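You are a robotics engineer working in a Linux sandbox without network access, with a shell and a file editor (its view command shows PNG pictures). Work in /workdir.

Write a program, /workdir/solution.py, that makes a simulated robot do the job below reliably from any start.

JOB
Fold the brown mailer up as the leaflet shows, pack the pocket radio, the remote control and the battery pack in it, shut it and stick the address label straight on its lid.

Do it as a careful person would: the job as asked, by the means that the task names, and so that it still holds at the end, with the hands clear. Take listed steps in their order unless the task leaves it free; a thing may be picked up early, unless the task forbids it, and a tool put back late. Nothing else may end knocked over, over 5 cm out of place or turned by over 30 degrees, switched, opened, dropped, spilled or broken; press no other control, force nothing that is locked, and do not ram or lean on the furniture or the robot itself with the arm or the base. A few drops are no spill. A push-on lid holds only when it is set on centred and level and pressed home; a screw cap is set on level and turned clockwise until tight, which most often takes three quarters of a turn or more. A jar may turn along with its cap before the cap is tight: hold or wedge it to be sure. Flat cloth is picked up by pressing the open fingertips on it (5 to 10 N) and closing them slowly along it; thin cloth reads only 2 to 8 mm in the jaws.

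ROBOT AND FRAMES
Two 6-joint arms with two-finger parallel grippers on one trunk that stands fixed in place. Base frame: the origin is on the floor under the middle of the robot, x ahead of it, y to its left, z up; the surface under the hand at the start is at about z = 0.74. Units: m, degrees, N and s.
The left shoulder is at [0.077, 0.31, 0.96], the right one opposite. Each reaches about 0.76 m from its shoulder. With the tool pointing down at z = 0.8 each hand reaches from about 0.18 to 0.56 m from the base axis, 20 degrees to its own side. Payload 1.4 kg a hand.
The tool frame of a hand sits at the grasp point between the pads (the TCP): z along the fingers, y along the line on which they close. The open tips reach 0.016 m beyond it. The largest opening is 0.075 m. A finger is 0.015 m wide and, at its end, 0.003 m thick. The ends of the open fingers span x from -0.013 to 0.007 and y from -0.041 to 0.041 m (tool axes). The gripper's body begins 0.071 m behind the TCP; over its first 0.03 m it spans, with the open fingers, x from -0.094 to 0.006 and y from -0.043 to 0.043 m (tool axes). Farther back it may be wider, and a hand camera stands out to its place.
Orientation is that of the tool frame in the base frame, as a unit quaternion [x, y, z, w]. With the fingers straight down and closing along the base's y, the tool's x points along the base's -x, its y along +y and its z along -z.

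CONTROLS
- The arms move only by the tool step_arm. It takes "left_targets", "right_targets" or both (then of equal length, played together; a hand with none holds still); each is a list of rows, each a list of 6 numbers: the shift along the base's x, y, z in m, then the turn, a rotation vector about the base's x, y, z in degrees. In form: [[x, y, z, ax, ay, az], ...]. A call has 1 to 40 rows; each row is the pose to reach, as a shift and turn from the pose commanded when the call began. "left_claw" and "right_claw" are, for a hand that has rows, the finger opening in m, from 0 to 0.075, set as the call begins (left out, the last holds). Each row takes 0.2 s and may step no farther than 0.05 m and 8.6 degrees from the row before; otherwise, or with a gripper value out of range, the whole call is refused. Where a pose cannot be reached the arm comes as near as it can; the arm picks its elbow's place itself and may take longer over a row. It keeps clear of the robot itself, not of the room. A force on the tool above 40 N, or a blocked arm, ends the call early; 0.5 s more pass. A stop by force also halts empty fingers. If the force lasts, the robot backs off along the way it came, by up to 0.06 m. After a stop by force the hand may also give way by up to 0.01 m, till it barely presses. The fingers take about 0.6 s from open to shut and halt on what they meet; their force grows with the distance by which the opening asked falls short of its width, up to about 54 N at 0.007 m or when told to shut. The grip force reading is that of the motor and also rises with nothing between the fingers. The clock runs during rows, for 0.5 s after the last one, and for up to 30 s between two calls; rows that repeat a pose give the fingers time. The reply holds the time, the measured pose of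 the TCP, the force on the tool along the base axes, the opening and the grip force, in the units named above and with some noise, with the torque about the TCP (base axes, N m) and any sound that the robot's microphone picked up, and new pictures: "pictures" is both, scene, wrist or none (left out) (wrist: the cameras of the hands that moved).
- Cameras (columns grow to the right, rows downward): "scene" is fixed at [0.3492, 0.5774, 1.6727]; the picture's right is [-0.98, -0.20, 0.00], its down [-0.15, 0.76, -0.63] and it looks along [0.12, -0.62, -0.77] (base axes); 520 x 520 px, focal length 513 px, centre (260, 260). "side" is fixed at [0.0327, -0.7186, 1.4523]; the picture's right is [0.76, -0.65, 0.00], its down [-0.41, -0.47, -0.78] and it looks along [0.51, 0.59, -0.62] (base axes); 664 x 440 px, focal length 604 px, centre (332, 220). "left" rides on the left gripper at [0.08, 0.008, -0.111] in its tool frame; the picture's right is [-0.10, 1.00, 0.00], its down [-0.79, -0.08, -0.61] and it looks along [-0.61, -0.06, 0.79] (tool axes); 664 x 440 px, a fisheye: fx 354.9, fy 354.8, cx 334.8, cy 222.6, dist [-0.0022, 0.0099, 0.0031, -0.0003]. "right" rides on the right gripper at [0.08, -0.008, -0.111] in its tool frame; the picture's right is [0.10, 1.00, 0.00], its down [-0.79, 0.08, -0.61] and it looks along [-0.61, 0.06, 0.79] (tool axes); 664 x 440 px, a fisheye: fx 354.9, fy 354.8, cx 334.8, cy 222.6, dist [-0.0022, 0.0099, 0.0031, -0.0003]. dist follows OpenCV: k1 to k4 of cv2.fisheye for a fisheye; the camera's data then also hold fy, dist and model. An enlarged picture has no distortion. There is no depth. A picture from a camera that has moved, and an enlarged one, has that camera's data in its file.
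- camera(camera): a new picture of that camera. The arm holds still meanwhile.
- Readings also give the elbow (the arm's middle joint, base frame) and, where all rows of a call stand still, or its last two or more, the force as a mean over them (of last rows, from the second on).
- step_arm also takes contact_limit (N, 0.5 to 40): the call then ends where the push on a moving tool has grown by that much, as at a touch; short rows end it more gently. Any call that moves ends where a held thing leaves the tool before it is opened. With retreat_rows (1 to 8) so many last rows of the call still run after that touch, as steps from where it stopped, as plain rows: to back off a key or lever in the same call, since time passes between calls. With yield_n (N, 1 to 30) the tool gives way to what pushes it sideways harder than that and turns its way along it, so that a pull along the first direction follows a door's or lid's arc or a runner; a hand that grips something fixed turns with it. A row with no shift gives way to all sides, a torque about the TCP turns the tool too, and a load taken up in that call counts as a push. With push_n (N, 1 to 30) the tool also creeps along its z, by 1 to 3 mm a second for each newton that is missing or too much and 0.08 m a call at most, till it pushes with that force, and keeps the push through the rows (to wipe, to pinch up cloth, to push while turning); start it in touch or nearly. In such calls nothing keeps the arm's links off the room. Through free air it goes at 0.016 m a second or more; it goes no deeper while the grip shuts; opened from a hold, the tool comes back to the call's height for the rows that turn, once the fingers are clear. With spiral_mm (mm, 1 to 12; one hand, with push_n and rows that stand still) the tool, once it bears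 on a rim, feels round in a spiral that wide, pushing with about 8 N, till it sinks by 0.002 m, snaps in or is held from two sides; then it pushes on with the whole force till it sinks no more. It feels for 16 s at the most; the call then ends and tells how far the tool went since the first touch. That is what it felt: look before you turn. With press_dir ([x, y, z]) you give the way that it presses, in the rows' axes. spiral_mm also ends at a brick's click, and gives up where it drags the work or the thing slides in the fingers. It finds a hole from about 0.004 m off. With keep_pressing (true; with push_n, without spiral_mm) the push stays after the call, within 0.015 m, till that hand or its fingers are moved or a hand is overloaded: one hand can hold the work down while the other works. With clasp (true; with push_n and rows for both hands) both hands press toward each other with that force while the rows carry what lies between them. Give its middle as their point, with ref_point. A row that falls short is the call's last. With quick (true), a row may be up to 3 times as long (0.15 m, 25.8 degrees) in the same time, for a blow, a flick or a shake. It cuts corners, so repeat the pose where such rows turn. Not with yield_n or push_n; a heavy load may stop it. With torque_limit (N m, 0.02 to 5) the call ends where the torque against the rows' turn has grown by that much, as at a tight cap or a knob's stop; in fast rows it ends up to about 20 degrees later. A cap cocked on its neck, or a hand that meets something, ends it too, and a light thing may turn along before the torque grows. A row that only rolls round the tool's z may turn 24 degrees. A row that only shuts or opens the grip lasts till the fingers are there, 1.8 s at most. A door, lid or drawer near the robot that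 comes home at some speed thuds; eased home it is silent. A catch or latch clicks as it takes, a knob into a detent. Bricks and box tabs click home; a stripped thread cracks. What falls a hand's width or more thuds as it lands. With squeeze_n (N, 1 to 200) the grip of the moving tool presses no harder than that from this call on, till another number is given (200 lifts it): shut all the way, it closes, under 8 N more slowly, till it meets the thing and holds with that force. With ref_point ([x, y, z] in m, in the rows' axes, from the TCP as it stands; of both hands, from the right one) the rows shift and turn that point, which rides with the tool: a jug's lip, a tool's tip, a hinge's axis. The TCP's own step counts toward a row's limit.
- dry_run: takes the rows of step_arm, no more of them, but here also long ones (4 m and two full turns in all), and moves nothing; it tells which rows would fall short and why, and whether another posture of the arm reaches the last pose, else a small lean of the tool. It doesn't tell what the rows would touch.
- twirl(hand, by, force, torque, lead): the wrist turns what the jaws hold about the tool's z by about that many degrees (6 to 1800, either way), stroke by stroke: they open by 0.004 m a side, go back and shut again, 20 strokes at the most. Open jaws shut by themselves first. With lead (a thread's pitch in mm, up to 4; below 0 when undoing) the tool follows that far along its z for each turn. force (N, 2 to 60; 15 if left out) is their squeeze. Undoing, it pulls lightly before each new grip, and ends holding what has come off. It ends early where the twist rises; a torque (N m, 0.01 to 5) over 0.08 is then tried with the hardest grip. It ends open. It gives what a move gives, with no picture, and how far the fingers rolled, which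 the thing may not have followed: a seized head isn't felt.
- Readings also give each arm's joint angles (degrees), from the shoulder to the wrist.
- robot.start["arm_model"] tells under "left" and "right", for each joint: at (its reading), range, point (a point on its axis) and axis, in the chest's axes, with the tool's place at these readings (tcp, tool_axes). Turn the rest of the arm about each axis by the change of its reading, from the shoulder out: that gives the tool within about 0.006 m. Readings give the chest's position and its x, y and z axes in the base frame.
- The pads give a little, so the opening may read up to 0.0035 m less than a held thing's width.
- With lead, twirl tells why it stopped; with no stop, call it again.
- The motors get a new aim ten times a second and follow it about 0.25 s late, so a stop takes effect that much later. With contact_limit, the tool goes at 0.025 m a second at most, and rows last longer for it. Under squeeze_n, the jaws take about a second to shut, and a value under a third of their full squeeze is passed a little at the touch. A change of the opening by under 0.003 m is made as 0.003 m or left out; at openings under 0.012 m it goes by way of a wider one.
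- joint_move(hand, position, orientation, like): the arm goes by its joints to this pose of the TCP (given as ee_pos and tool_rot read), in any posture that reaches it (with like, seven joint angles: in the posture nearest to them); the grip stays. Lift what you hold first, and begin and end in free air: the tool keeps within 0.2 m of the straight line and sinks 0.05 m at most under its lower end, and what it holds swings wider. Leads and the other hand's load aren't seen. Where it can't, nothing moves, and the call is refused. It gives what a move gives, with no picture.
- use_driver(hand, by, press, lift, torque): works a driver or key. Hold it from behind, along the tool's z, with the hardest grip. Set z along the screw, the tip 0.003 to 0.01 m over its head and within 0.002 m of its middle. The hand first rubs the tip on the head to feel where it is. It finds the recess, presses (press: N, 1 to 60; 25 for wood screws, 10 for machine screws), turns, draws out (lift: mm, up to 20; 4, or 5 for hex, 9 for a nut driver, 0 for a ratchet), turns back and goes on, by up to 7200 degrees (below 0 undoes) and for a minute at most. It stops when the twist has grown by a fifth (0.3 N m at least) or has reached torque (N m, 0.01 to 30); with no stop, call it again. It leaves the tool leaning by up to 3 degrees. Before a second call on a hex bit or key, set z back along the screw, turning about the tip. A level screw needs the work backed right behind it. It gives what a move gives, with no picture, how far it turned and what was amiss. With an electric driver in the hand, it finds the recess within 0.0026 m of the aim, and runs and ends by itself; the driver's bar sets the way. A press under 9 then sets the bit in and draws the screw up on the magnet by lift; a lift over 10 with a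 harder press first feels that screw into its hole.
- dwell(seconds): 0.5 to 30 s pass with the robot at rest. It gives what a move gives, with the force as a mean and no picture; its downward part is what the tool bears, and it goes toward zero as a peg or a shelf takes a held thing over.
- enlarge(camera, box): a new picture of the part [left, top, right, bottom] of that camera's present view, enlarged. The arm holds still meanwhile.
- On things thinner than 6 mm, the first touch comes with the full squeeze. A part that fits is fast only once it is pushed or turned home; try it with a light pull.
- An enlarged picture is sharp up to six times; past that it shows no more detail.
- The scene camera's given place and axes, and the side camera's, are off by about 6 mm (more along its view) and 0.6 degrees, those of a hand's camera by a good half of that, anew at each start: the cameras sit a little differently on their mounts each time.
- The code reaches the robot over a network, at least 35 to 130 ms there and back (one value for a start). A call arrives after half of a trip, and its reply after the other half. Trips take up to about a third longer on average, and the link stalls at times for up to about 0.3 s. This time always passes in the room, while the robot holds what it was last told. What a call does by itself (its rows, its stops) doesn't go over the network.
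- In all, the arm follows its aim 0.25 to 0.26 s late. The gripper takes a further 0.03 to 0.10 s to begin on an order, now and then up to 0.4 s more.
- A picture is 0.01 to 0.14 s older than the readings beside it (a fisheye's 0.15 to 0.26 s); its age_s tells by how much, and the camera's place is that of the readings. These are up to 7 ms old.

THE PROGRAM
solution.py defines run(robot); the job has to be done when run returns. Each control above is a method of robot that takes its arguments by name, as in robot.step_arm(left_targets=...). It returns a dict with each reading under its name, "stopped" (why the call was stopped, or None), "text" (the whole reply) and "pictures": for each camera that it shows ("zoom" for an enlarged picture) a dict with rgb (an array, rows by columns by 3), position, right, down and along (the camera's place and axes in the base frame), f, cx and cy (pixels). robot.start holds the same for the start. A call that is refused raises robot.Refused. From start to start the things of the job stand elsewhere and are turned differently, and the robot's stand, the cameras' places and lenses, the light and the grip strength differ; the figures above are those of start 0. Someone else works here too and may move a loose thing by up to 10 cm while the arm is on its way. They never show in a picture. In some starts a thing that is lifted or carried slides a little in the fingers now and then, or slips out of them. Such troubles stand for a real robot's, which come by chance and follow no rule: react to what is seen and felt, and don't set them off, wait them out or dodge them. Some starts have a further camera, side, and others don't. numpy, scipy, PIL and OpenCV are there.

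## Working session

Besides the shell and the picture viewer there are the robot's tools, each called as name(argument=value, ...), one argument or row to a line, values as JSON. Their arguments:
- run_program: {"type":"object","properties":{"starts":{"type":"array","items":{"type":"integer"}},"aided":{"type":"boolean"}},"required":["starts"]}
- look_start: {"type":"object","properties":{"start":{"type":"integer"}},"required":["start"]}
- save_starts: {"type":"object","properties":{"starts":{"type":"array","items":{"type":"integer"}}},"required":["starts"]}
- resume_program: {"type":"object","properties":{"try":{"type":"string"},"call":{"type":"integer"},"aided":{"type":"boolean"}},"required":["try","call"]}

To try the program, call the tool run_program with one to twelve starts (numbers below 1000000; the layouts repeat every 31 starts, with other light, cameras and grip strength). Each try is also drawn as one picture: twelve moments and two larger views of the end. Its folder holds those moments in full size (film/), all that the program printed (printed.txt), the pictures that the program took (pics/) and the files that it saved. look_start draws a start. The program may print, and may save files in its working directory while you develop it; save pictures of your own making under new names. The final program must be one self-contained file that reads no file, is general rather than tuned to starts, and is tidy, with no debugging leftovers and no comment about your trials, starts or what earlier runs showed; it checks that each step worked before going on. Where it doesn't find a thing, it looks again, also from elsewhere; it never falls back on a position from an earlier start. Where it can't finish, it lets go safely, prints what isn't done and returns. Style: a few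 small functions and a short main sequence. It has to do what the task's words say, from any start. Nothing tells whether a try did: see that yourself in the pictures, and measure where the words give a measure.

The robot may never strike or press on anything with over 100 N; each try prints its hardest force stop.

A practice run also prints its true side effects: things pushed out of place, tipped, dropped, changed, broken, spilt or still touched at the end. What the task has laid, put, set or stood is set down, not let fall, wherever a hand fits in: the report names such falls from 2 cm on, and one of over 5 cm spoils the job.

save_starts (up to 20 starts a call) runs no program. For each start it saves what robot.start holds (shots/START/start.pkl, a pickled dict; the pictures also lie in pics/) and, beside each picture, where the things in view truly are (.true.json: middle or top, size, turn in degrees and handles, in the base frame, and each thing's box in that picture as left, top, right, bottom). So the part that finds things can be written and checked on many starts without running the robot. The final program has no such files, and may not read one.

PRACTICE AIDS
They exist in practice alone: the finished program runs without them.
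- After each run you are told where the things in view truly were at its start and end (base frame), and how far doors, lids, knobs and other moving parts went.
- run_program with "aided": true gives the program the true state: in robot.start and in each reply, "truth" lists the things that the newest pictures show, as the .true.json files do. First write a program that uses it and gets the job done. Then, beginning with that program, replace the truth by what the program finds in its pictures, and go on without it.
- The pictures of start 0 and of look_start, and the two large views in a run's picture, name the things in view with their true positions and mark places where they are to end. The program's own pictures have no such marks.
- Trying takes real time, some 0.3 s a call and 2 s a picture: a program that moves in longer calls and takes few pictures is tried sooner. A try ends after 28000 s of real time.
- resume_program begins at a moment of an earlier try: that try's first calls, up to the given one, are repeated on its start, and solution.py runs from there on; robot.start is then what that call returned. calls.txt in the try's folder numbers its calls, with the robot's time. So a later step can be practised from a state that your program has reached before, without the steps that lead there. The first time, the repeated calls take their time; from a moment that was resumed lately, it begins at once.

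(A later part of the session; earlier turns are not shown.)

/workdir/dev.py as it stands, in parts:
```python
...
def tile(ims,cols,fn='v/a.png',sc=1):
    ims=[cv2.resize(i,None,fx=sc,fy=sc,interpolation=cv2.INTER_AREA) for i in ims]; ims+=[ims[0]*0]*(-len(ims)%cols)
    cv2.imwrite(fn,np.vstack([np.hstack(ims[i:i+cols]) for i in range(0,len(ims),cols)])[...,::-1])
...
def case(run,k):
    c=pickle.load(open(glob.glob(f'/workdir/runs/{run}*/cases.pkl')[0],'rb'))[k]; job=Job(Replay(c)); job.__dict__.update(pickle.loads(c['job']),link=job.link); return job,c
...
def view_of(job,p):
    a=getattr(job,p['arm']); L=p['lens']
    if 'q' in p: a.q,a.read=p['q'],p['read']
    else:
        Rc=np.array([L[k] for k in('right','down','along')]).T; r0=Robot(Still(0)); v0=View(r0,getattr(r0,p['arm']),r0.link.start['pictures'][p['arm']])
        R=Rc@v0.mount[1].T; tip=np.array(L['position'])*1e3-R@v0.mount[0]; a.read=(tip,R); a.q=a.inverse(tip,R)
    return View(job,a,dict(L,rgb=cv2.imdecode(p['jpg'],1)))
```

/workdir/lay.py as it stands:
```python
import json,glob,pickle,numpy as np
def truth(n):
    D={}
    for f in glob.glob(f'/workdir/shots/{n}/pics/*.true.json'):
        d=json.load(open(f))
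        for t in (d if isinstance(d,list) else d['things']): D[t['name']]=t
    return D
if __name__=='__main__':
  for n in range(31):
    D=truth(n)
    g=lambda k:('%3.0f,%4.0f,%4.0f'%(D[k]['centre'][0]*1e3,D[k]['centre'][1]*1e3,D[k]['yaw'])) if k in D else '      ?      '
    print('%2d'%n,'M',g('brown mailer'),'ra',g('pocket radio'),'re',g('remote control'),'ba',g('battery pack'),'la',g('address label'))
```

```bash
cd /workdir; cat > /tmp/t1.py <<'E'
from dev import *
job,c=case('127_start1',0)
ims=[]
for p in c['seen']:
    v=view_of(job,p); im=v.lens['rgb'].copy(); im[v.clear<.5]=(im[v.clear<.5]*.6+(0,0,100)).astype(np.uint8)
    ims.append(im)
tile(ims,3,sc=.7)
E
python3 /tmp/t1.py; cat src/p1_arms.py
```

```text
"""Fold a mailer, pack three things in it, shut it and stick the label on.

Lengths are in mm, angles in degrees, forces in N. The mailer's own frame has
X to the robot's right, Y toward the lid and its origin under the middle of the base.
"""
import re
from collections import namedtuple
from contextlib import suppress
from copy import deepcopy
from functools import partial
from itertools import accumulate, product

import cv2
import numpy as np
from scipy.spatial import ConvexHull
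from scipy.spatial.transform import Rotation

TABLE = 740.0
X, Y, Z = np.eye(3)


class Trouble(Exception):
    """A move or a step did not go as planned."""


# ---------------------------------------------------------------- geometry

def sin(a):
    return np.sin(np.radians(a))


def cos(a):
    return np.cos(np.radians(a))


def vec(*v):
    return np.array(v, float)


def rot(v):
    return Rotation.from_rotvec(v, degrees=True).as_matrix()


def turn_of(R):
    return Rotation.from_matrix(R).as_rotvec(degrees=True)


def spin(axis, a):
    """Rotation by a about the coordinate axis 0, 1 or 2."""
    R, i, j = np.eye(3), (axis + 1) % 3, (axis + 2) % 3
    R[i, i] = R[j, j] = cos(a)
    R[j, i], R[i, j] = sin(a), -sin(a)
    return R


def axes(z, y):
    """Tool axes with the fingers along z, closing as nearly along y as they can."""
    z = z / np.linalg.norm(z)
    x = np.cross(y, z)
    x /= np.linalg.norm(x)
    return np.c_[x, np.cross(z, x), z]


def closing_x(side, lean=0, pitch=0):
    """Fingers close along X, camera toward the robot; the hand leans out to its side."""
    return spin(1, side * lean) @ axes(-Z, -X) @ spin(1, pitch)


def closing_y(side, roll=0, pitch=0):
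    """Fingers close along Y, camera toward the side; the hand rolls back to the robot."""
    return spin(0, roll) @ axes(-Z, -side * Y) @ spin(1, pitch)


def pointing(side, slant, bearing, y):
    """Fingers slanting toward a bearing: 0 is inward from that side, 90 is along Y."""
    return axes(vec(-side * sin(slant) * cos(bearing), sin(slant) * sin(bearing), -cos(slant)), y)


class Aim(namedtuple("Aim", "tip axes load")):
    """Place of the fingertips' middle, the tool's axes, and the force and torque to exert."""

    def slack(self):
        return self._replace(load=np.zeros(6))

    def shifted(self, by):
        return Aim(self.tip + by, self.axes, np.zeros(6))


class Place:
    """A frame that lies level, at a point of the base frame."""

    def __init__(self, x, y, yaw, z=TABLE):
        self.pose, self.origin, self.axes = vec(x, y, yaw), vec(x, y, z), spin(2, yaw)

    def base(self, points):
        return np.asarray(points) @ self.axes.T + self.origin

    def local(self, points):
        return (np.asarray(points) - self.origin) @ self.axes

    def aim(self, point, tool, force=(0, 0, 0), torque=(0, 0, 0), at=(0, 0, 0)):
        """Aim that puts the tool's point `at` on `point` and exerts the load there."""
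        R, force = self.axes @ tool, self.axes @ force
        lever = R @ at
        torque = self.axes @ torque + np.cross(lever, force) / 1e3
        return Aim(self.base(point) - lever, R, np.r_[force, torque])


# ---------------------------------------------------------------- arms

JOINT_RANGE = np.array([[-148, 173], [-88, 118], [2, 175], [-88, 88], [2, 178], [-118, 118]])
STIFFNESS = vec(80, 80, 80, 20, 12, 10)           # N m / rad
FRICTION = vec(.41, .6, .48, .35, .4, .3)         # how far a link trails its command
PLAY = vec(.19, 0, 0, 0, 0, 0)                    # the part of that which the readings miss
SAG = vec(0, .2, .15, 2.85, 0, 0)                 # unread bending under the arm's weight
UPPER, FORE, WRIST, CRANK = 264.0, 252.2, 73.9, 13.76
HAND = vec(44.4, 0, 182.2)                        # from the wrist to the fingertips
TIP = vec(0, 0, 16)                               # from the TCP to the fingertips


def weight(q):
    """Relative load of gravity on each joint."""
    wrist = sin(q[1] + q[2] + q[3]) * (.07 + .1 * sin(q[4]))
    elbow = wrist + .45 * sin(q[1] + q[2] - CRANK)
    return vec(0, elbow + .75 * sin(q[1]), elbow, wrist, 0, 0)


class Arm:
    """One arm: its kinematics, its calibration and what it was last told."""

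    def __init__(self, name, start):
        self.name, self.side = name, 1 if name == "right" else -1
        self.shoulder = vec(60, -300 * self.side, 960)
        self.offset, self.shift, self.sag = np.zeros(6), np.zeros(3), SAG
        self.mounting, self.lead = np.zeros(6), np.zeros(6)
        self.take(start)
        self.forget()

    def take(self, reply):
        R = Rotation.from_quat(reply[self.name + "_tool_rot"]).as_matrix()
        self.read = np.array(reply[self.name + "_ee_pos"]) * 1e3 + R @ TIP, R
        self.q = self.inverse(*self.read) - PLAY * self.lead / FRICTION
        self.opening = reply[self.name + "_opening"] * 1e3
        self.strain = np.linalg.norm(reply[self.name + "_ft_force"])

    def forget(self):
        """Start afresh from the pose that is read."""
        self.told, self.lead = self.read, np.zeros(6)
        self.aim = Aim(*self.pose(), np.zeros(6))

    def links(self, q):
        """Origins and axes of the shoulder, elbow, forearm's end, wrist and fingertips."""
        R = spin(2, self.side * q[0])
        chain = [(self.shoulder + 20 * R[:, 0], R)]
        for angle, length in ((q[1], UPPER), (q[2] - CRANK, FORE), (q[3] + CRANK, WRIST)):
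            R = R @ spin(1, angle)
            chain.append((chain[-1][0] + length * R[:, 2], R))
        R = R @ spin(0, self.side * (q[4] - 90)) @ spin(2, self.side * q[5])
        return chain + [(chain[-1][0] + R @ HAND, R)]

    def inverse(self, tip, R):
        """Joint angles for a pose; not numbers where the arm is too short."""
        w, z = tip - R @ HAND - self.shoulder, R[:, 2]
        azimuth = np.degrees(np.arctan2(w[1], w[0]))
        out, across = spin(2, azimuth).T[:2]
        pitch = np.degrees(np.arctan2(z @ out, z[2])) % 360
        a, c = w @ out - 20 - WRIST * sin(pitch), w[2] - WRIST * cos(pitch)
        k = (a * a + c * c - UPPER ** 2 - FORE ** 2) / (2 * UPPER * FORE)
        if abs(k) > 1:
            return np.full(6, np.nan)
        bend = np.degrees(np.arccos(k))
        lift = np.degrees(np.arctan2(a, c) - np.arctan2(FORE * sin(bend), UPPER + FORE * k))
        y = np.cross(sin(pitch) * Z - cos(pitch) * out, z)
        roll = np.degrees(np.arctan2(R[:, 1] @ np.cross(z, y), R[:, 1] @ y))
        swing = 90 - self.side * np.degrees(np.arcsin(z @ across))
        return vec(self.side * azimuth, lift, bend + CRANK, pitch - lift - bend - CRANK, swing, self.side * roll)

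    def bent(self, q):
        return q + self.offset + self.sag * weight(q)

    def pose(self, q=None):
        """True pose of the fingertips at these readings."""
        tip, R = self.links(self.bent(self.q if q is None else q))[-1]
        return tip + self.shift, R

    def point(self, at=(0, 0, 0)):
        tip, R = self.pose()
        return tip + R @ at

    def joints(self, aim):
        """Readings at which the fingertips are truly at the aim."""
        q = self.inverse(aim.tip - self.shift, aim.axes) - self.offset
        return q - self.sag * weight(q)

    def margin(self, *aims):
        """How far the joints stay from their limits, and the elbow from straight."""
        q = np.array([self.joints(aim) for aim in aims])
        room = np.min([q - JOINT_RANGE[:, 0], JOINT_RANGE[:, 1] - q, np.tile(q[:, 2:3] - 20, 6)])
        return -99 if np.isnan(room) else room

    def jacobian(self, q):
        """Motion of the fingertips (m, rad) per radian of each joint."""
        shoulder, elbow, forearm, wrist, (tip, R) = self.links(q)
        hinge = shoulder[1][:, 1]
        lines = ((self.shoulder, self.side * Z), (shoulder[0], hinge), (elbow[0], hinge), (forearm[0], hinge),
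                 (wrist[0], self.side * wrist[1][:, 0]), (wrist[0], self.side * R[:, 2]))
        return np.array([np.r_[np.cross(axis, tip - point) / 1e3, axis] for point, axis in lines]).T

    def force(self):
        """Force that the fingertips exert, from how far the soft joints give."""
        give = np.radians(self.inverse(*self.told) - self.q - .7 * self.lead)
        scale = 1 / (FRICTION * STIFFNESS)
        return np.linalg.lstsq(self.jacobian(self.q)[:3].T * scale[:, None], STIFFNESS * give * scale, rcond=None)[0]

    def command(self, aim):
        """Pose to tell the arm so that, for all its friction and give, it meets the aim."""
        if self.margin(aim) < .5:
            raise Trouble(f"the {self.name} arm can't reach {aim.tip.round()}")
        q = self.joints(aim)
        self.lead = np.clip(self.lead + 3 * (q - self.joints(self.aim)), -FRICTION, FRICTION)
        self.aim = aim
        return self.links(q + self.lead + np.degrees(self.jacobian(q).T @ aim.load / STIFFNESS))[-1]


def row_count(a, b, step, turn):
    sizes = (np.linalg.norm(b.tip - a.tip) / step, np.linalg.norm(turn_of(b.axes @ a.axes.T)) / turn,
             np.linalg.norm(b.load - a.load) / 5, 1)
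    return int(np.ceil(max(sizes) - 1e-6))


def blend(a, b, t):
    return Aim(a.tip + t * (b.tip - a.tip), rot(t * turn_of(b.axes @ a.axes.T)) @ a.axes,
               a.load + t * (b.load - a.load))


def row(start, pose):
    """A row of step_arm: the TCP's shift and turn from one pose of the fingertips to another."""
    shift = pose[0] - pose[1] @ TIP - start[0] + start[1] @ TIP
    return [*map(float, shift / 1e3), *map(float, turn_of(pose[1] @ start[1].T))]


def within_row(last, pose):
    """The pose, or as much of the way to it as one row may go."""
    shift, turn = np.split(vec(*row(last, pose)), 2)
    share = 1 / max(1, np.linalg.norm(shift) / .048, np.linalg.norm(turn) / 8.4)
    return last[0] + share * (pose[0] - last[0]), rot(share * turn) @ last[1]


class Robot:
    """Both arms, moved together along lists of aims."""

    def __init__(self, link):
        self.link, self.clicks = link, 0
        self.left, self.right = self.arms = Arm("left", link.start), Arm("right", link.start)

    def other(self, arm):
        return self.left if arm is self.right else self.right

    def move(self, paths, claw=None, squeeze=None, step=36, turn=7, rest=0):
        """Run each arm through its aims, in step; claw is an opening, or one for each arm."""
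        rows = {arm: [] for arm in paths}
        for i in range(max(map(len, paths.values()))):
            legs = {arm: (rows[arm][-1] if rows[arm] else arm.aim, path[min(i, len(path) - 1)])
                    for arm, path in paths.items()}
            n = max(row_count(*leg, step, turn) for leg in legs.values())
            for arm, leg in legs.items():
                rows[arm] += [blend(*leg, k / n) for k in range(1, n + 1)]
        claws = claw if isinstance(claw, dict) else {} if claw is None else dict.fromkeys(paths, claw)
        options = {arm.name + "_claw": float(np.clip(width, 0, 75)) / 1e3 for arm, width in claws.items()}
        if squeeze:
            options["squeeze_n"] = squeeze
        rows = {arm: path + path[-1:] * rest for arm, path in rows.items()}
        for first in range(0, max(map(len, rows.values())), 40):
            self.play({arm: path[first:first + 40] for arm, path in rows.items()}, options)

    def play(self, rows, options):
        before = {arm: (arm.aim, arm.lead) for arm in rows}
        try:
            poses = {arm: [*accumulate(map(arm.command, path), within_row, initial=arm.told)][1:] for arm, path in rows.items()}
            targets = {arm.name + "_targets": [row(arm.told, pose) for pose in poses[arm]] for arm in rows}
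            reply = self.link.step_arm(**targets, **options)
        except (Trouble, self.link.Refused) as error:
            for arm in rows:
                arm.aim, arm.lead = before[arm]
            raise Trouble(str(error)) from None
        self.clicks += str(reply.get("heard")).count("click")
        for arm in self.arms:
            arm.take(reply)
        short = [f"{key}: {reply[key]}" for key in reply if "out of reach" in key]
        for arm in rows:
            arm.told = poses[arm][-1]
            if reply["stopped"] or short:
                arm.forget()
        shifted = re.search(r"row (\d+).*left the tool", reply["stopped"] or "")
        if shifted:
            self.move({arm: path[int(shifted[1]) - 1:] for arm, path in rows.items()})
        elif reply["stopped"] or short:
            raise Trouble(reply["stopped"] or short[0])

    def go(self, arm, *aims, **options):
        self.move({arm: list(aims) or [arm.aim]}, **options)

    def both(self, path, **options):
        self.move({arm: path(arm) for arm in self.arms}, **options)

    def travel(self, goals, **options):
        """Swing arms through free air by their joints, which keeps every pose in reach; trim any drift."""
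        paths = {}
        for arm, goal in goals.items():
            if arm.margin(goal) < .5:
                raise Trouble(f"the {arm.name} arm can't reach {goal.tip.round()}")
        count = max(row_count(arm.aim.slack(), goal, 34, 6.5) for arm, goal in goals.items())
        for arm, goal in goals.items():
            between = np.linspace(arm.joints(arm.aim), arm.joints(goal), count + 1)[1:-1]
            paths[arm] = [Aim(*arm.pose(q), np.zeros(6)) for q in between] + [goal]
        self.move(paths, **{"step": 40, "turn": 7.5, **options})
        for arm, goal in goals.items():
            error = arm.point() - goal.tip
            if np.linalg.norm(error) > 3.5:
                arm.told = arm.told[0] + error / 2, arm.told[1]
```

View /workdir/v/a.png

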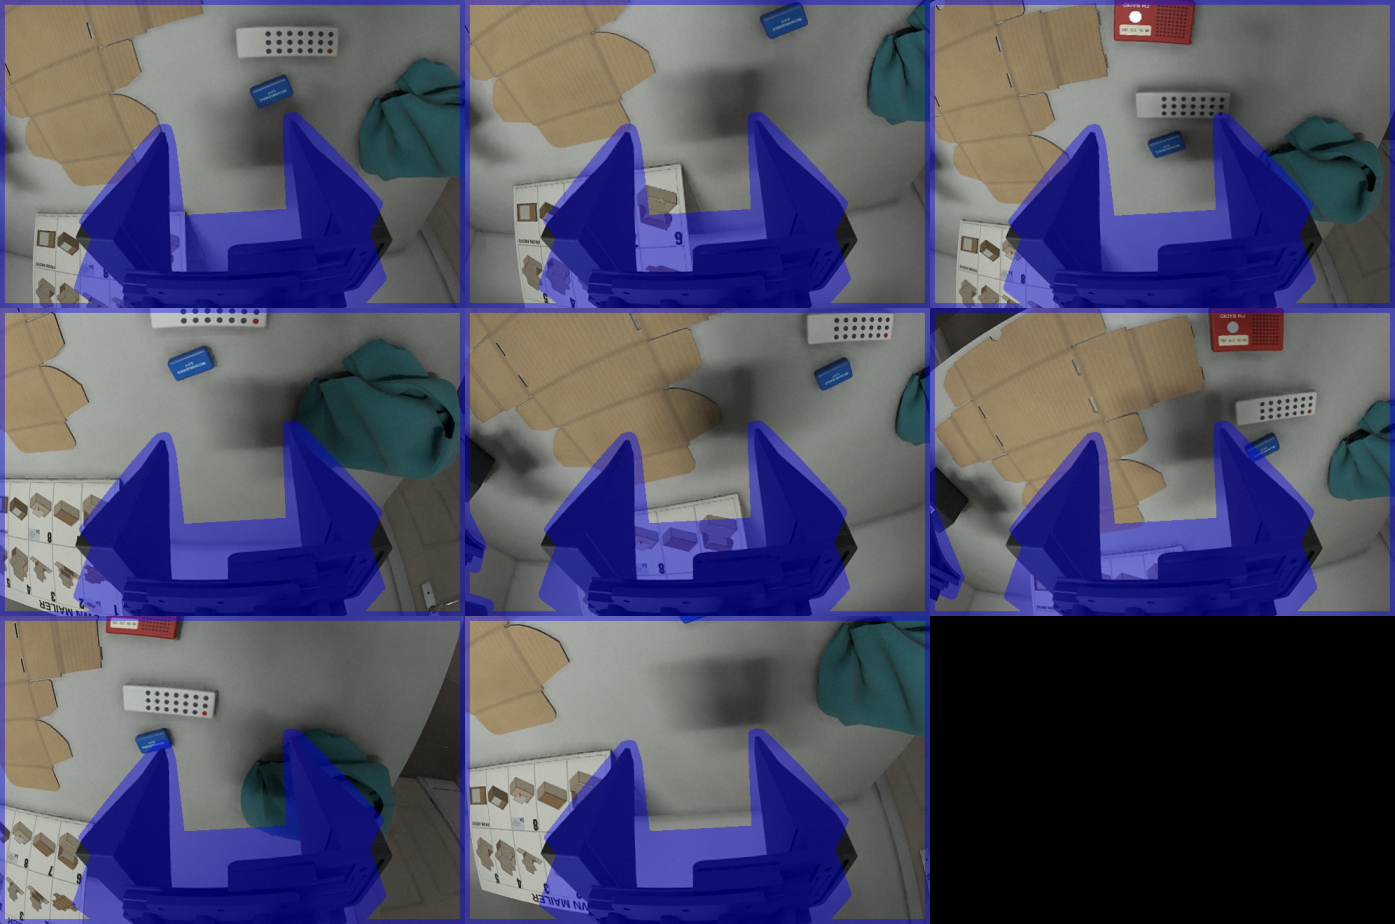

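```bash
cd /workdir; cat src/p7_pack.py src/p9_main.py; W=170 ./lg 127_start2 | tail -32
```

```text
# ---------------------------------------------------------------- packing

def shift_box(job, place):
    """Clamp the folded mailer between the two hands and slide it to a place, unless it lies there."""
    def aims(*stages):
        return {arm: [beside(job, arm, x, z, 25, force=(-clamp, 0), y=2, pitch=-38) for x, z, clamp in stages] for arm in job.arms}

    for _ in range(4):
        if (abs(job.box.pose - place) < (9, 12, 4)).all():
            return
        before = {key: job.fold[key] for key in ("x", "y", "yaw")}
        job.travel({arm: path[0] for arm, path in aims((140, 100, 0)).items()}, claw=0)
        job.move(aims((115, 36, 0), (102, 36, 0), (102, 36, 7)), step=15)
        job.mailer.put(*place)
        job.move(aims((102, 36, 7)), step=12, turn=3, rest=1)
        job.move(aims((102, 36, 0), (115, 36, 0), (140, 100, 0)), step=15)
        job.review(before)
    raise Trouble("the mailer would not slide into place")


def grasp_aim(thing, across, turn, roll, pitch):
    """Aim for the open fingers on either side of a thing, the lower one just over the table."""
    height = 1 - 6 * sin(pitch) + (across / 2 + 9) * sin(abs(roll))
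    return thing.place.aim(height * Z, spin(2, turn) @ closing_y(-1, roll, pitch))


def best_grasp(job, name):
    """The handiest way to take a thing: the room that it leaves, and its width, turn, roll and pitch."""
    (length, width, _), arm = SIZES[name], job.left
    card, found = job.mailer.posed(job.fold)[0], [(-99, None)]
    for roll, pitch, turn in product((0, 7, -7), (-15, -25, -35), (0, 90, 180)):
        grasp = length if turn == 90 else width, turn, roll, pitch
        aims = [grasp_aim(job.items[name], *grasp).shifted(up * Z) for up in (0, 50)]
        if grasp[0] < 60 and arm.margin(*aims) > 4 and found[-1][0] < 10:
            opening = grasp[0] + 18
            found.append((min(10, headroom(job, arm, aims, opening, name), *[clearance(arm, a, opening, card) for a in aims]), grasp))
    return max(found, key=lambda option: option[0])


def packing_place(job):
    """Where the mailer leaves room to pick the things up, turned so that the wrist clears its lid."""
    now, others = job.box.pose, neighbours(job)

    def merit(pose):
        job.mailer.put(*pose)
        gap = np.linalg.norm(job.mailer.posed(job.fold)[0][:, None] - others, axis=2).min()
        rooms = [best_grasp(job, name)[0] for name in job.items]
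        room = headroom(job, job.right, [beside(job, job.right, 95, 35, 0, y=-5, pitch=-45)], 35)
        return min(gap - 8, room, 10) + rooms[0] + min(rooms) + 4 * (pose is now) - abs(pose[1] + 25) / 50

    places = [vec(max(395, job.edge + 110), y, -64) for y in range(25, -130, -25)]
    best = max(places + [now] * (abs(now - places[0]) < (15, 160, 6)).all().item(), key=merit)
    job.mailer.put(*now)
    return best


def pick(job, name):
    """Take a thing off the table; returns the width held and the hand's pitch."""
    arm, thing = job.left, job.items[name]
    room, grasp = best_grasp(job, name)
    if room < 0:
        raise Trouble(f"there is no way to take the {name}")
    across, before = grasp[0], thing.place.pose
    for above in [grasp_aim(thing, *grasp).shifted(up * Z) for up in (140, 50)]:
        if arm.margin(above) > 2:
            job.travel({arm: above}, claw=across + 18, rest=1)
    if not seen_near(View(job, arm), thing, before[:2], before[2] + np.arange(-12, 13, 4)) or np.abs(thing.place.pose - before).max() > 12:
        thing.put(*before)
        raise Trouble(f"the {name} is not where it was")
    aim = grasp_aim(thing, *grasp)
    job.go(arm, aim.shifted(22 * Z))
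    job.go(arm, aim, step=5)
    job.go(arm, claw=0, squeeze=40, rest=3)
    if not across - 6 < arm.opening < across + 3:
        raise Trouble(f"the fingers missed the {name}")
    return across, grasp[3]


def over_pile(job, pitch, *point):
    return job.box.aim(point, closing_y(-1, 8, pitch))


def stow(job, name, level, across, pitch):
    """Carry a thing low round the lid's wing and set it on the pile; after trouble, put it back."""
    arm, aim, trail = job.left, partial(over_pile, job, pitch), [job.left.aim]

    def carry(*aims):
        for goal in aims:
            job.travel({arm: goal}, claw=across - 8)
            trail.append(goal)
            if arm.opening < across - 6:
                job.items[name].put(*arm.point()[:2], -90)
                raise Trouble(f"the {name} slipped from the fingers")

    try:
        carry(arm.aim.shifted(25 * Z))
        y, turn = job.tip(arm)[1], arm.joints(aim(-232, -3, 45)) - arm.q
        if y > 20 or abs(turn[5]) > 70:
            carry(Aim(job.box.base((-290, np.clip(y, 130, 220), 36)), arm.pose(arm.q + turn / 4)[1], np.zeros(6)),
                  aim(-290, 130, 36), aim(-260, 40, 40))
        carry(aim(-232, -3, 45))
        job.look(job.right)
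        carry(aim(-185, -5, 100), aim(-100, -5, 100), aim(-15, -5, 100), aim(0, 3, 80))
        low = max(level + 3 - 6 * sin(pitch) + across / 2 * sin(8), 87 - 76 * cos(pitch))
        job.go(arm, aim(0, 6, low + 15), step=12)
        job.go(arm, aim(0, 6, low), step=5, rest=1)
    except Trouble:
        for goal in trail[::-1] * (arm.opening > across - 6):
            job.travel({arm: goal}, step=15)
        raise
    job.go(arm, claw=across + 6, rest=3)
    job.go(arm, aim(0, 4, 75), aim(-10, -10, 115), step=15)


def lies_inside(job, name, level):
    """Whether a look into the mailer from above shows a thing on top of the pile."""
    arm, thing, outside = job.left, deepcopy(job.items[name]), over_pile(job, -15, -170, -35, 135)
    if job.tip(arm)[0] < -100:
        job.travel({arm: outside})
    job.go(arm, over_pile(job, -15, -10, -10, 115), claw=65, rest=1)
    view, thing.height = View(job, arm), thing.height + level
    job.go(arm, outside)
    return seen_near(view, thing, job.box.pose[:2], range(-180, 0, 4)) and (abs(job.box.local(thing.place.origin)) < (70, 35, 1)).all()


def pack(job):
    """Pile the things up in the mailer, the widest first."""
    for name, thing in list(job.items.items()):
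        level = 3 + sum(size[2] for packed, size in SIZES.items() if packed not in job.items)
        if name != job.last_taken or not lies_inside(job, name, level):
            shift_box(job, packing_place(job))
            find(job, job.left, {name: thing}, thing.place.pose[:2])
            grip, job.last_taken = pick(job, name), name
            stow(job, name, level, *grip)
            if not lies_inside(job, name, level):
                raise Trouble(f"the {name} is not in the mailer")
        del job.items[name]
        job.review()


# ---------------------------------------------------------------- the main sequence

def withdraw(job):
    """Open both hands a little and draw them back and up, clear of the mailer."""
    for arm in job.arms:
        for back, up in (0, 0), (25, 10), (20, 0), (0, 45), (0, 45), (0, 45):
            with suppress(Trouble):
                if arm.aim.tip[2] < TABLE + 145:
                    job.go(arm, arm.aim.shifted(up * Z - back * arm.aim.axes[:, 2]),
                           claw=None if back or up else arm.opening + 20, step=15, rest=1)


def attempt(job, step):
    """Do a step; after trouble let go, look afresh and go on with what is left of it."""
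    for tries_left in range(4, -1, -1):
        try:
            if tries_left < 4 and job.edge:
                job.loose = {name: 25 for name in job.loose}
                job.review()
            return step(job)
        except Trouble as trouble:
            print(f"{step.__name__}: {trouble}")
            withdraw(job)
            if not tries_left:
                raise


STEPS = [survey, raise_walls, fold_left, fold_right, lock_left, lock_right, pack, shut, lay_label, press_label]


def run(robot):
    job = Job(robot)
    for done, step in enumerate(STEPS):
        try:
            attempt(job, step)
        except Trouble:
            print("not done:", ", ".join(step.__name__ for step in STEPS[done:]))
            return
    print("the mailer is folded, packed, shut and labelled")
NEAR seen_near:1896<spot_in:818<find:836<pack False [-66. -226.] -156 m0.55
NEAR seen_near:1896<spot_in:818<find:836<pack False [108. 204.] -84 m0.55
NEAR seen_near:1896<spot_in:818<find:836<pack False [-48. 86.] -92 m0.55
NEAR seen_near:1896<spot_in:818<find:836<pack False [112. -252.] -120 m0.55
NEAR seen_near:1896<spot_in:818<find:836<pack False [-30. -240.] -64 m0.55
NEAR seen_near:1896<spot_in:818<find:836<pack False [-28. 202.] -120 m0.55
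NEAR seen_near:1896<spot_in:818<find:836<pack False [188. -16.] -100 m0.55
NEAR seen_near:1896<spot_in:818<find:836<pack False [30. -204.] -120 m0.55
FIND 31 8 remote control [559.2 131.1 -120.] [132.2 -184.9 -44.]
PRINT pack: not found: remote control
LOOK 32 #397 m0.91 [404.6 -22.6 -65.] > [404.3 -22.9 -65.] err [-1.7 -5.9 -1.] fr=89>89(?) ba=89>89(?) li=4>4(?) Lfrea=90>90(?) Rfrea=90>90(90) Lbaea=90>90(90) Rbaea=90>9
NEAR seen_near:1896<lies_inside:1510<pack:151 False [84. -42.] -60 m0.55
NEAR seen_near:1896<spot_in:818<find:836<pack False [32. 200.] -72 m0.55
NEAR seen_near:1896<spot_in:818<find:836<pack False [-138. -182.] -144 m0.55
NEAR seen_near:1896<spot_in:818<find:836<pack False [112. 148.] -72 m0.55
NEAR seen_near:1896<spot_in:818<find:836<pack False [-132. -228.] -80 m0.55
NEAR seen_near:1896<spot_in:818<find:836<pack False [-38. 110.] -68 m0.55
NEAR seen_near:1896<spot_in:818<find:836<pack False [-68. 14.] -64 m0.55
NEAR seen_near:1896<spot_in:818<find:836<pack False [124. 186.] -120 m0.55
NEAR seen_near:1896<spot_in:818<find:836<pack False [12. -56.] -28 m0.55
FIND 33 8 remote control [612. 115.1 -28.] [185. -200.9 48.]
PRINT pack: not found: remote control
LOOK 34 #420 m0.88 [404.3 -22.9 -65.] > [354.9 -15. -65.] err [-2.1 -5. -1.] fr=89>89(?) ba=89>89(?) li=4>10(?) Lfrea=90>90(?) Rfrea=90>90(90) Lbaea=90>90(90) Rbaea=90>90
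NEAR seen_near:1896<lies_inside:1510<pack:151 False [-16. -122.] -68 m0.55
PRINT pack: left hand out of reach, approached as far as the arm can: row 1 (row 1: the arm would meet the robot's body; short by 0.005 m and 0.0 degrees)
LOOK 35 #437 m0.91 [354.9 -15. -65.] > [355.4 -15. -65.] err [-1.6 -5. -1.] fr=89>89(?) ba=89>89(?) li=10>9(?) Lfrea=90>90(?) Rfrea=90>90(90) Lbaea=90>90(90) Rbaea=90>90(
NEAR seen_near:1896<lies_inside:1510<pack:151 False [-18. -120.] -68 m0.55
PRINT pack: left hand out of reach, approached as far as the arm can: row 1 (row 1: the arm would meet the robot's body; short by 0.005 m and 0.0 degrees)
PRINT FAILED 6 pack left hand out of reach, approached as far as the arm can: row 1 (row 1: the arm would meet the robot's body; short by 0.005 m and 0.0 degrees)
FAILED left hand out of reach, approached as far as the arm can: row 1 (row 1: the arm would meet the robot's body; short by 0.005 m and 0.0 degrees)
  #426 t673 shift_box:1400<pack:1518 L[-102    2   36]>[-139    2   90] o0.0 f[0 0 1] s2 R[102   2  36]>[136   0  85] o0.0 f[ 0  0 -1] s2  !! left hand out of reach, approached as far as the arm can: 
  #443 t698 shift_box:1400<pack:1518 L[-102    2   36]>[-137    1   89] o0.0 f[0 0 1] s1 R[102   2  36]>[135   1  85] o0.0 f[ 0  0 -1] s3  !! left hand out of reach, approached as far as the arm can: 
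```

View /workdir/runs/127_start2/film.png

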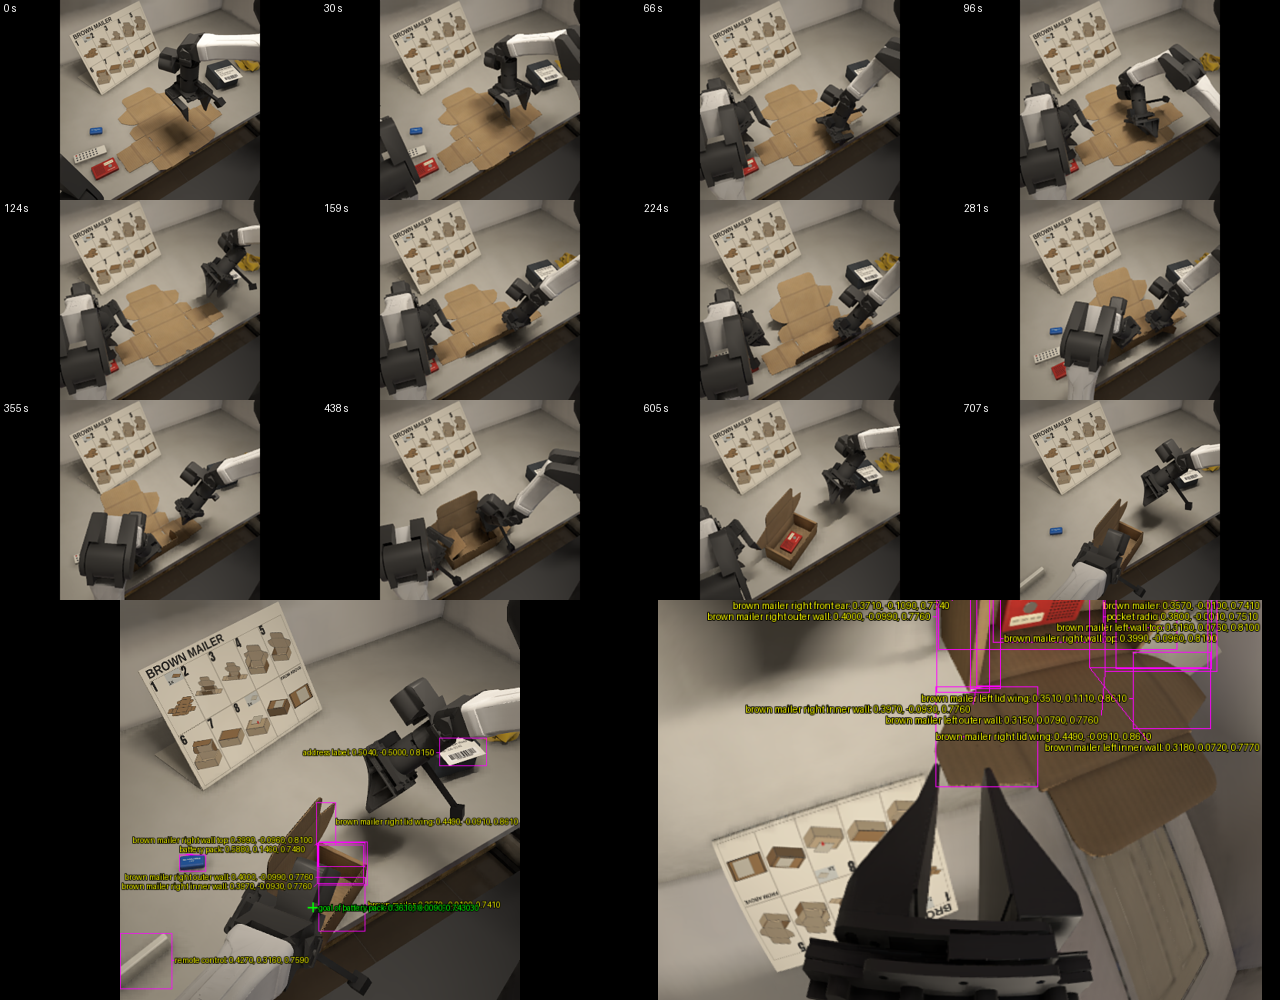

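```bash
cd /workdir; grep -n -E "pick|stow|slipped" runs/127_start2/log.txt | cut -c1-220 | tail -42; grep -n -i -E "left the tool|slid|thud" runs/127_start2/calls.txt | cut -c1-300 | head; cat runs/127_start2/printed.txt
```

```text
320:  #329 t550 pick:1453<pack:1520 L[-182  100  144]>[-183  102  144] o72.0 f[0 0 0] s2   
321:  #330 t551 pick:1453<pack:1520 L[-182  100   54]>[-183  101   54] o72.0 f[ 0  0 -1] s1   
322:NEAR seen_near:1896<pick:1454<pack:1520 True [-2.9  5.1] -94 m0.49
323:  #332 t552 pick:1458<pack:1520 L[-188  100   26]>[-189  100   25] o72.0 f[ 0  0 -1] s1   
324:  #333 t554 pick:1459<pack:1520 L[-188  100    4]>[-189  101    4] o72.0 f[ 1  0 -1] s2   
325:  #334 t556 pick:1460<pack:1520 L[-188  100    4]>[-190  100    2] o53.6 f[0 0 1] s1   
326:  #335 t556 carry:1476<stow:1483<pack:1521 L[-188  100   29]>[-190  101   28] o53.6 f[0 0 0] s4   
327:  #336 t558 carry:1476<stow:1486<pack:1521 L[-290  130   36]>[-293  128   34] o53.6 f[0 0 1] s2   
328:  #337 t559 carry:1476<stow:1486<pack:1521 L[-290  130   36]>[-290  129   34] o53.6 f[1 1 0] s3   
329:  #338 t560 carry:1476<stow:1486<pack:1521 L[-260   40   40]>[-261   39   40] o53.6 f[ 3  2 -5] s4   
330:  #339 t561 carry:1476<stow:1488<pack:1521 L[-232   -3   45]>[-234   -4   45] o53.6 f[ 3  2 -4] s2   
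331:LOOK 27 #340 stow:1489<pack:1521 m0.97 0.1s [402.2 -23.8 -63.8] > [401.4 -22.8 -63.6] err [-3.6 -4.8 -0.6] fr=89>89(?)~1 ba=89>89(?)~0 li=5>5(?)~0 Lfrea=90>90(90)~0 Rfrea=90>90(90)~0 Lbaea=90>90(90)~0 Rbaea=90>90(?)~
332:  #341 t563 carry:1476<stow:1490<pack:1521 L[-185   -5  100]>[-186   -5  100] o53.6 f[ 1  1 -1] s3   
333:  #342 t564 carry:1476<stow:1490<pack:1521 L[-100   -5  100]>[-102   -4   98] o53.6 f[ 2  1 -1] s5   
334:  #343 t565 carry:1476<stow:1490<pack:1521 L[-15  -5 100]>[-18  -5  97] o53.6 f[ 1  1 -1] s5   
335:  #344 t566 carry:1476<stow:1490<pack:1521 L[ 0  3 80]>[-1  3 79] o53.6 f[ 2  1 -2] s6   
336:  #345 t567 stow:1492<pack:1521 L[ 0  6 40]>[-2  5 38] o53.6 f[ 2  1 -2] s2   
337:  #346 t568 stow:1493<pack:1521 L[ 0  6 25]>[-2  5 23] o53.6 f[ 2  1 -2] s1   
338:  #347 t570 stow:1498<pack:1521 L[ 0  6 25]>[-1  6 24] o59.6 f[ 2  1 -2] s1   
339:  #348 t572 stow:1499<pack:1521 L[-10 -10 115]>[ -8  -9 115] o59.6 f[0 0 0] s3   
348:  #357 t585 pick:1453<pack:1520 L[-166  177  143]>[-166  177  145] o56.3 f[ 0  0 -1] s1   
349:  #358 t586 pick:1453<pack:1520 L[-166  177   53]>[-165  178   54] o56.3 f[ 0  0 -2] s2   
350:NEAR seen_near:1896<pick:1454<pack:1520 True [-9.3  1.3] -100 m0.55
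351:  #360 t587 pick:1458<pack:1520 L[-171  169   25]>[-170  170   25] o56.3 f[ 0  0 -1] s2   
352:  #361 t589 pick:1459<pack:1520 L[-171  169    3]>[-166  175   12] o56.3 f[ 0  0 -3] s3   
353:  #362 t591 pick:1460<pack:1520 L[-171  169    3]>[-169  172    6] o39.4 f[ 0  0 -2] s3   
354:  #363 t592 carry:1476<stow:1483<pack:1521 L[-171  169   28]>[-172  167   25] o39.2 f[0 0 1] s4   
355:  #364 t593 carry:1476<stow:1486<pack:1521 L[-290  167   36]>[-289  167   37] o39.2 f[ 0  1 -2] s4   
356:  #366 t596 carry:1476<stow:1486<pack:1521 L[-290  130   36]>[-290  130   36] o29.5 f[0 0 1] s3   
357:  #366 t596 carry:1476<stow:1486<pack:1521 L[-290  130   36]>[-290  130   36] o29.5 f[0 0 1] s3   
358:PRINT pack: the remote control slipped from the fingers
pack: the remote control slipped from the fingers
pack: not found: remote control
pack: not found: remote control
pack: left hand out of reach, approached as far as the arm can: row 1 (row 1: the arm would meet the robot's body; short by 0.005 m and 0.0 degrees)
pack: left hand out of reach, approached as far as the arm can: row 1 (row 1: the arm would meet the robot's body; short by 0.005 m and 0.0 degrees)
FAILED 6 pack left hand out of reach, approached as far as the arm can: row 1 (row 1: the arm would meet the robot's body; short by 0.005 m and 0.0 degrees)
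```

```bash
cd /workdir; grep -n -E "#(39[7-9]|4[01][0-9]|420) " runs/127_start2/log.txt | cut -c1-200; head -c 600 runs/127_start2/calls.txt
```

```text
389:LOOK 32 #397  m0.91 0.3s [404.6 -22.6 -65. ] > [404.3 -22.9 -65. ] err [-1.7 -5.9 -1. ] fr=89>89(?)~1 ba=89>89(?)~0 li=4>4(?)~0 Lfrea=90>90(?)~0 Rfrea=90>90(90)~0 Lbaea=90>90(90)~0 Rbaea=90>90(?)~
390:  #398 t636 lies_inside:1506<pack:1517 L[-170  -35  135]>[-173  -36  135] o74.5 f[0 0 0] s3   
391:  #399 t638 lies_inside:1507<pack:1517 L[-10 -10 115]>[-13 -10 116] o64.6 f[ 0 -1  1] s4   
392:  #401 t640 lies_inside:1509<pack:1517 L[-170  -35  135]>[-170  -33  136] o64.6 f[0 0 1] s3   
394:  #402 t644 find:834<pack:1519 L[-123  134  155]>[-125  134  154] o74.5 f[0 0 1] s6   
396:  #404 t645 find:834<pack:1519 L[-54 148 155]>[-57 146 155] o74.5 f[0 0 0] s6   
398:  #406 t647 find:834<pack:1519 L[-189   99  169]>[-192   99  168] o74.5 f[0 0 0] s3   
400:  #408 t649 find:834<pack:1519 L[-189  209  155]>[-191  210  156] o74.5 f[0 0 0] s5   
402:  #410 t652 find:834<pack:1519 L[-12  85 155]>[-15  86 157] o74.5 f[ 0 -1  0] s5   
404:  #412 t654 find:834<pack:1519 L[-87  32 169]>[-89  35 168] o74.5 f[ 0 -1  1] s5   
406:  #414 t656 find:834<pack:1519 L[-273  160  169]>[-276  162  167] o74.5 f[0 0 0] s3   
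408:  #416 t658 find:834<pack:1519 L[-139  186  155]>[-136  186  157] o74.5 f[ 0  0 -1] s1   
412:  #418 t661  L[-191   32  150]>[-193   33  149] o74.5 f[ 1  0 -1] s3 R[167 -98 150]>[166 -98 148] o75.1 f[0 1 0] s1   
413:LOOK 34 #420  m0.88 0.5s [404.3 -22.9 -65. ] > [354.9 -15.  -65. ] err [-2.1 -5.  -1. ] fr=89>89(?)~1 ba=89>89(?)~0 li=4>10(?)~0 Lfrea=90>90(?)~0 Rfrea=90>90(90)~0 Lbaea=90>90(90)~0 Rbaea=90>90(?)
1 3.0 s step_arm
2 3.0 s camera
3 3.1 s camera
4 5.2 s step_arm
5 5.2 s camera
6 5.3 s camera
7 8.9 s step_arm
8 9.0 s camera
9 9.1 s camera
10 10.7 s step_arm
11 10.7 s camera
12 10.8 s camera
13 13.2 s step_arm
14 13.2 s camera
15 13.3 s camera
16 17.3 s step_arm
17 17.4 s camera
18 17.5 s camera
19 19.9 s step_arm
20 19.9 s camera
21 20.0 s camera
22 30.2 s step_arm
23 30.2 s camera
24 32.5 s step_arm
25 32.5 s camera
26 34.8 s step_arm
27 34.9 s camera
28 36.7 s step_arm
29 36.8 s camera
30 39.5 s step_arm
31 39.5 s camera
32 41.0 s step_arm
33 41.1 s camera
34 43.3 s step_arm
35 43.3 s ca
```

```bash
cd /workdir; grep -n -E "FIND|NEAR" runs/127_start2/log.txt | sed -n 1,16p | cut -c1-200; ls runs/127_start2/pics | grep -E "^3[56].*png"; cat > /tmp/t1.py <<'E'
from dev import *
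ims=[cv2.imread(f)[...,::-1] for f in sorted(glob.glob('runs/127_start2/pics/35[0-9]*.png'))[-2:]]
tile(ims,2)
E
python3 /tmp/t1.py
```

```text
10:NEAR seen_near:1896<spot_in:818<find:836<surv True [ -58.8 -106.7] -95 m0.51
11:NEAR seen_near:1896<spot_in:818<find:836<surv True [ 23.6 -86.6] -100 m0.75
12:NEAR seen_near:1896<spot_in:818<find:836<surv False [ 112. -164.] -32 m0.00
14:NEAR seen_near:1896<spot_in:818<find:836<surv True [ 38.2 -88.6] -116 m0.57
16:NEAR seen_near:1896<spot_in:818<find:836<surv False [66. 86.] -176 m0.57
18:NEAR seen_near:1896<spot_in:818<find:836<surv True [  64.4 -245.7] -135 m0.60
19:FIND 0 4 pocket radio [411.2 183.3 -94.8] [ 1.2 -4.7 -1.8]
20:FIND 0 4 remote control [ 493.6  203.4 -100.5] [-2.4 -6.6 -1.5]
21:FIND 0 4 battery pack [ 584.4  144.3 -134.8] [ -3.6  -1.7 -19.8]
23:NEAR seen_near:1896<spot_in:818<find:836<surv True [ -16. -129.] -96 m0.36
25:NEAR seen_near:1896<spot_in:818<find:836<surv True [ -91.1 -159.5] -101 m0.92
27:NEAR seen_near:1896<spot_in:818<find:836<surv True [-68.   25.6] -89 m0.12
29:NEAR seen_near:1896<spot_in:818<find:836<surv True [-62.6   1.3] -100 m0.88
30:FIND 1 4 address label [ 497.4 -508.7 -100. ] [-6.6 -8.7 -1. ]
318:NEAR seen_near:1896<spot_in:818<find:836<pack True [0.4 0.9] -94 m0.63
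319:FIND 26 1 pocket radio [411.7 184.3 -94.1] [ 1.7 -3.7 -1.1]
360_left.png
361_right.png
369_left.pngTraceback (most recent call last):
  File "/tmp/t1.py", line 3, in <module>
    tile(ims,2)
    ~~~~^^^^^^^
  File "/workdir/dev.py", line 10, in tile
    ims=[cv2.resize(i,None,fx=sc,fy=sc,interpolation=cv2.INTER_AREA) for i in ims]; ims+=[ims[0]*0]*(-len(ims)%cols)
                                                                                          ~~~^^^
IndexError: list index out of range
```

View /workdir/v/a.png

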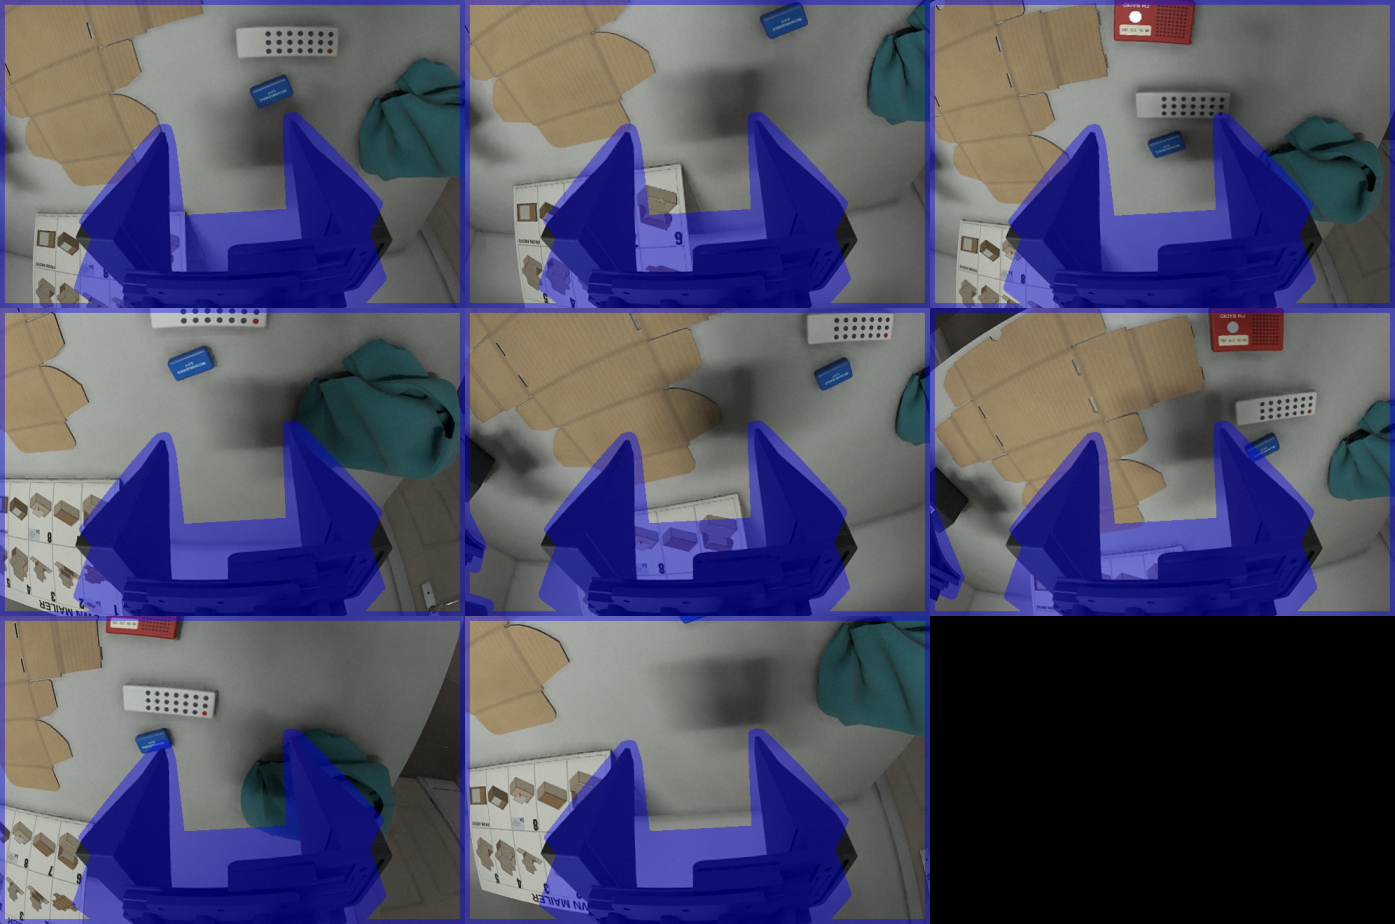

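```bash
cd /workdir; ls runs/127_start2/pics | grep png | awk -F_ '$1>320 && $1<400' | tr '\n' ' '; sed -n 340,350p runs/127_start2/log.txt | cut -c1-170; sed -n 355,362p runs/127_start2/calls.txt
```

```text
326_right.png 360_left.png 361_right.png 369_left.png 370_right.png 372_left.png 375_left.png 384_right.png 395_left.png 398_left.png 399_right.png   #349 t573 lies_inside:1507<pack:1522 L[-10 -10 115]>[ -8  -8 117] o64.6 f[ 1  0 -2] s4   
  #351 t575 lies_inside:1509<pack:1522 L[-170  -35  135]>[-167  -32  137] o64.6 f[ 0  0 -1] s3   
NEAR seen_near:1896<lies_inside:1510<pack:152 True [11.  -3.9] -64 m0.73
  #352 t578 pack:1525 L[-190   37  150]>[-187   41  152] o74.5 f[ 1  0 -1] s4 R[ 164 -102  150]>[ 165 -100  152] o75.1 f[ 0  0 -1] s1   
LOOK 28 #354 pack:1525 m0.90 0.2s [401.4 -22.8 -63.6] > [404.6 -22.7 -65. ] err [-1.4 -5.7 -1. ] fr=89>89(?)~1 ba=89>89(?)~0 li=5>4(?)~0 Lfrea=90>90(90)~0 Rfrea=90>90(90)
  #355 t581 find:834<pack:1519 L[-201  121  169]>[-199  121  169] o74.5 f[ 0  0 -1] s2   
NEAR seen_near:1896<spot_in:818<find:836<pack True [ 1.1 -0.4] -100 m0.85
FIND 29 1 remote control [ 494.7  203.  -100.4] [-1.3 -7.  -1.4]
  #357 t585 pick:1453<pack:1520 L[-166  177  143]>[-166  177  145] o56.3 f[ 0  0 -1] s1   
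  #358 t586 pick:1453<pack:1520 L[-166  177   53]>[-165  178   54] o56.3 f[ 0  0 -2] s2   
NEAR seen_near:1896<pick:1454<pack:1520 True [-9.3  1.3] -100 m0.55
355 580.8 s step_arm
356 580.9 s camera
357 585.0 s step_arm
358 586.4 s step_arm
359 586.4 s camera
360 587.3 s step_arm
361 588.8 s step_arm
362 590.8 s step_arm
```

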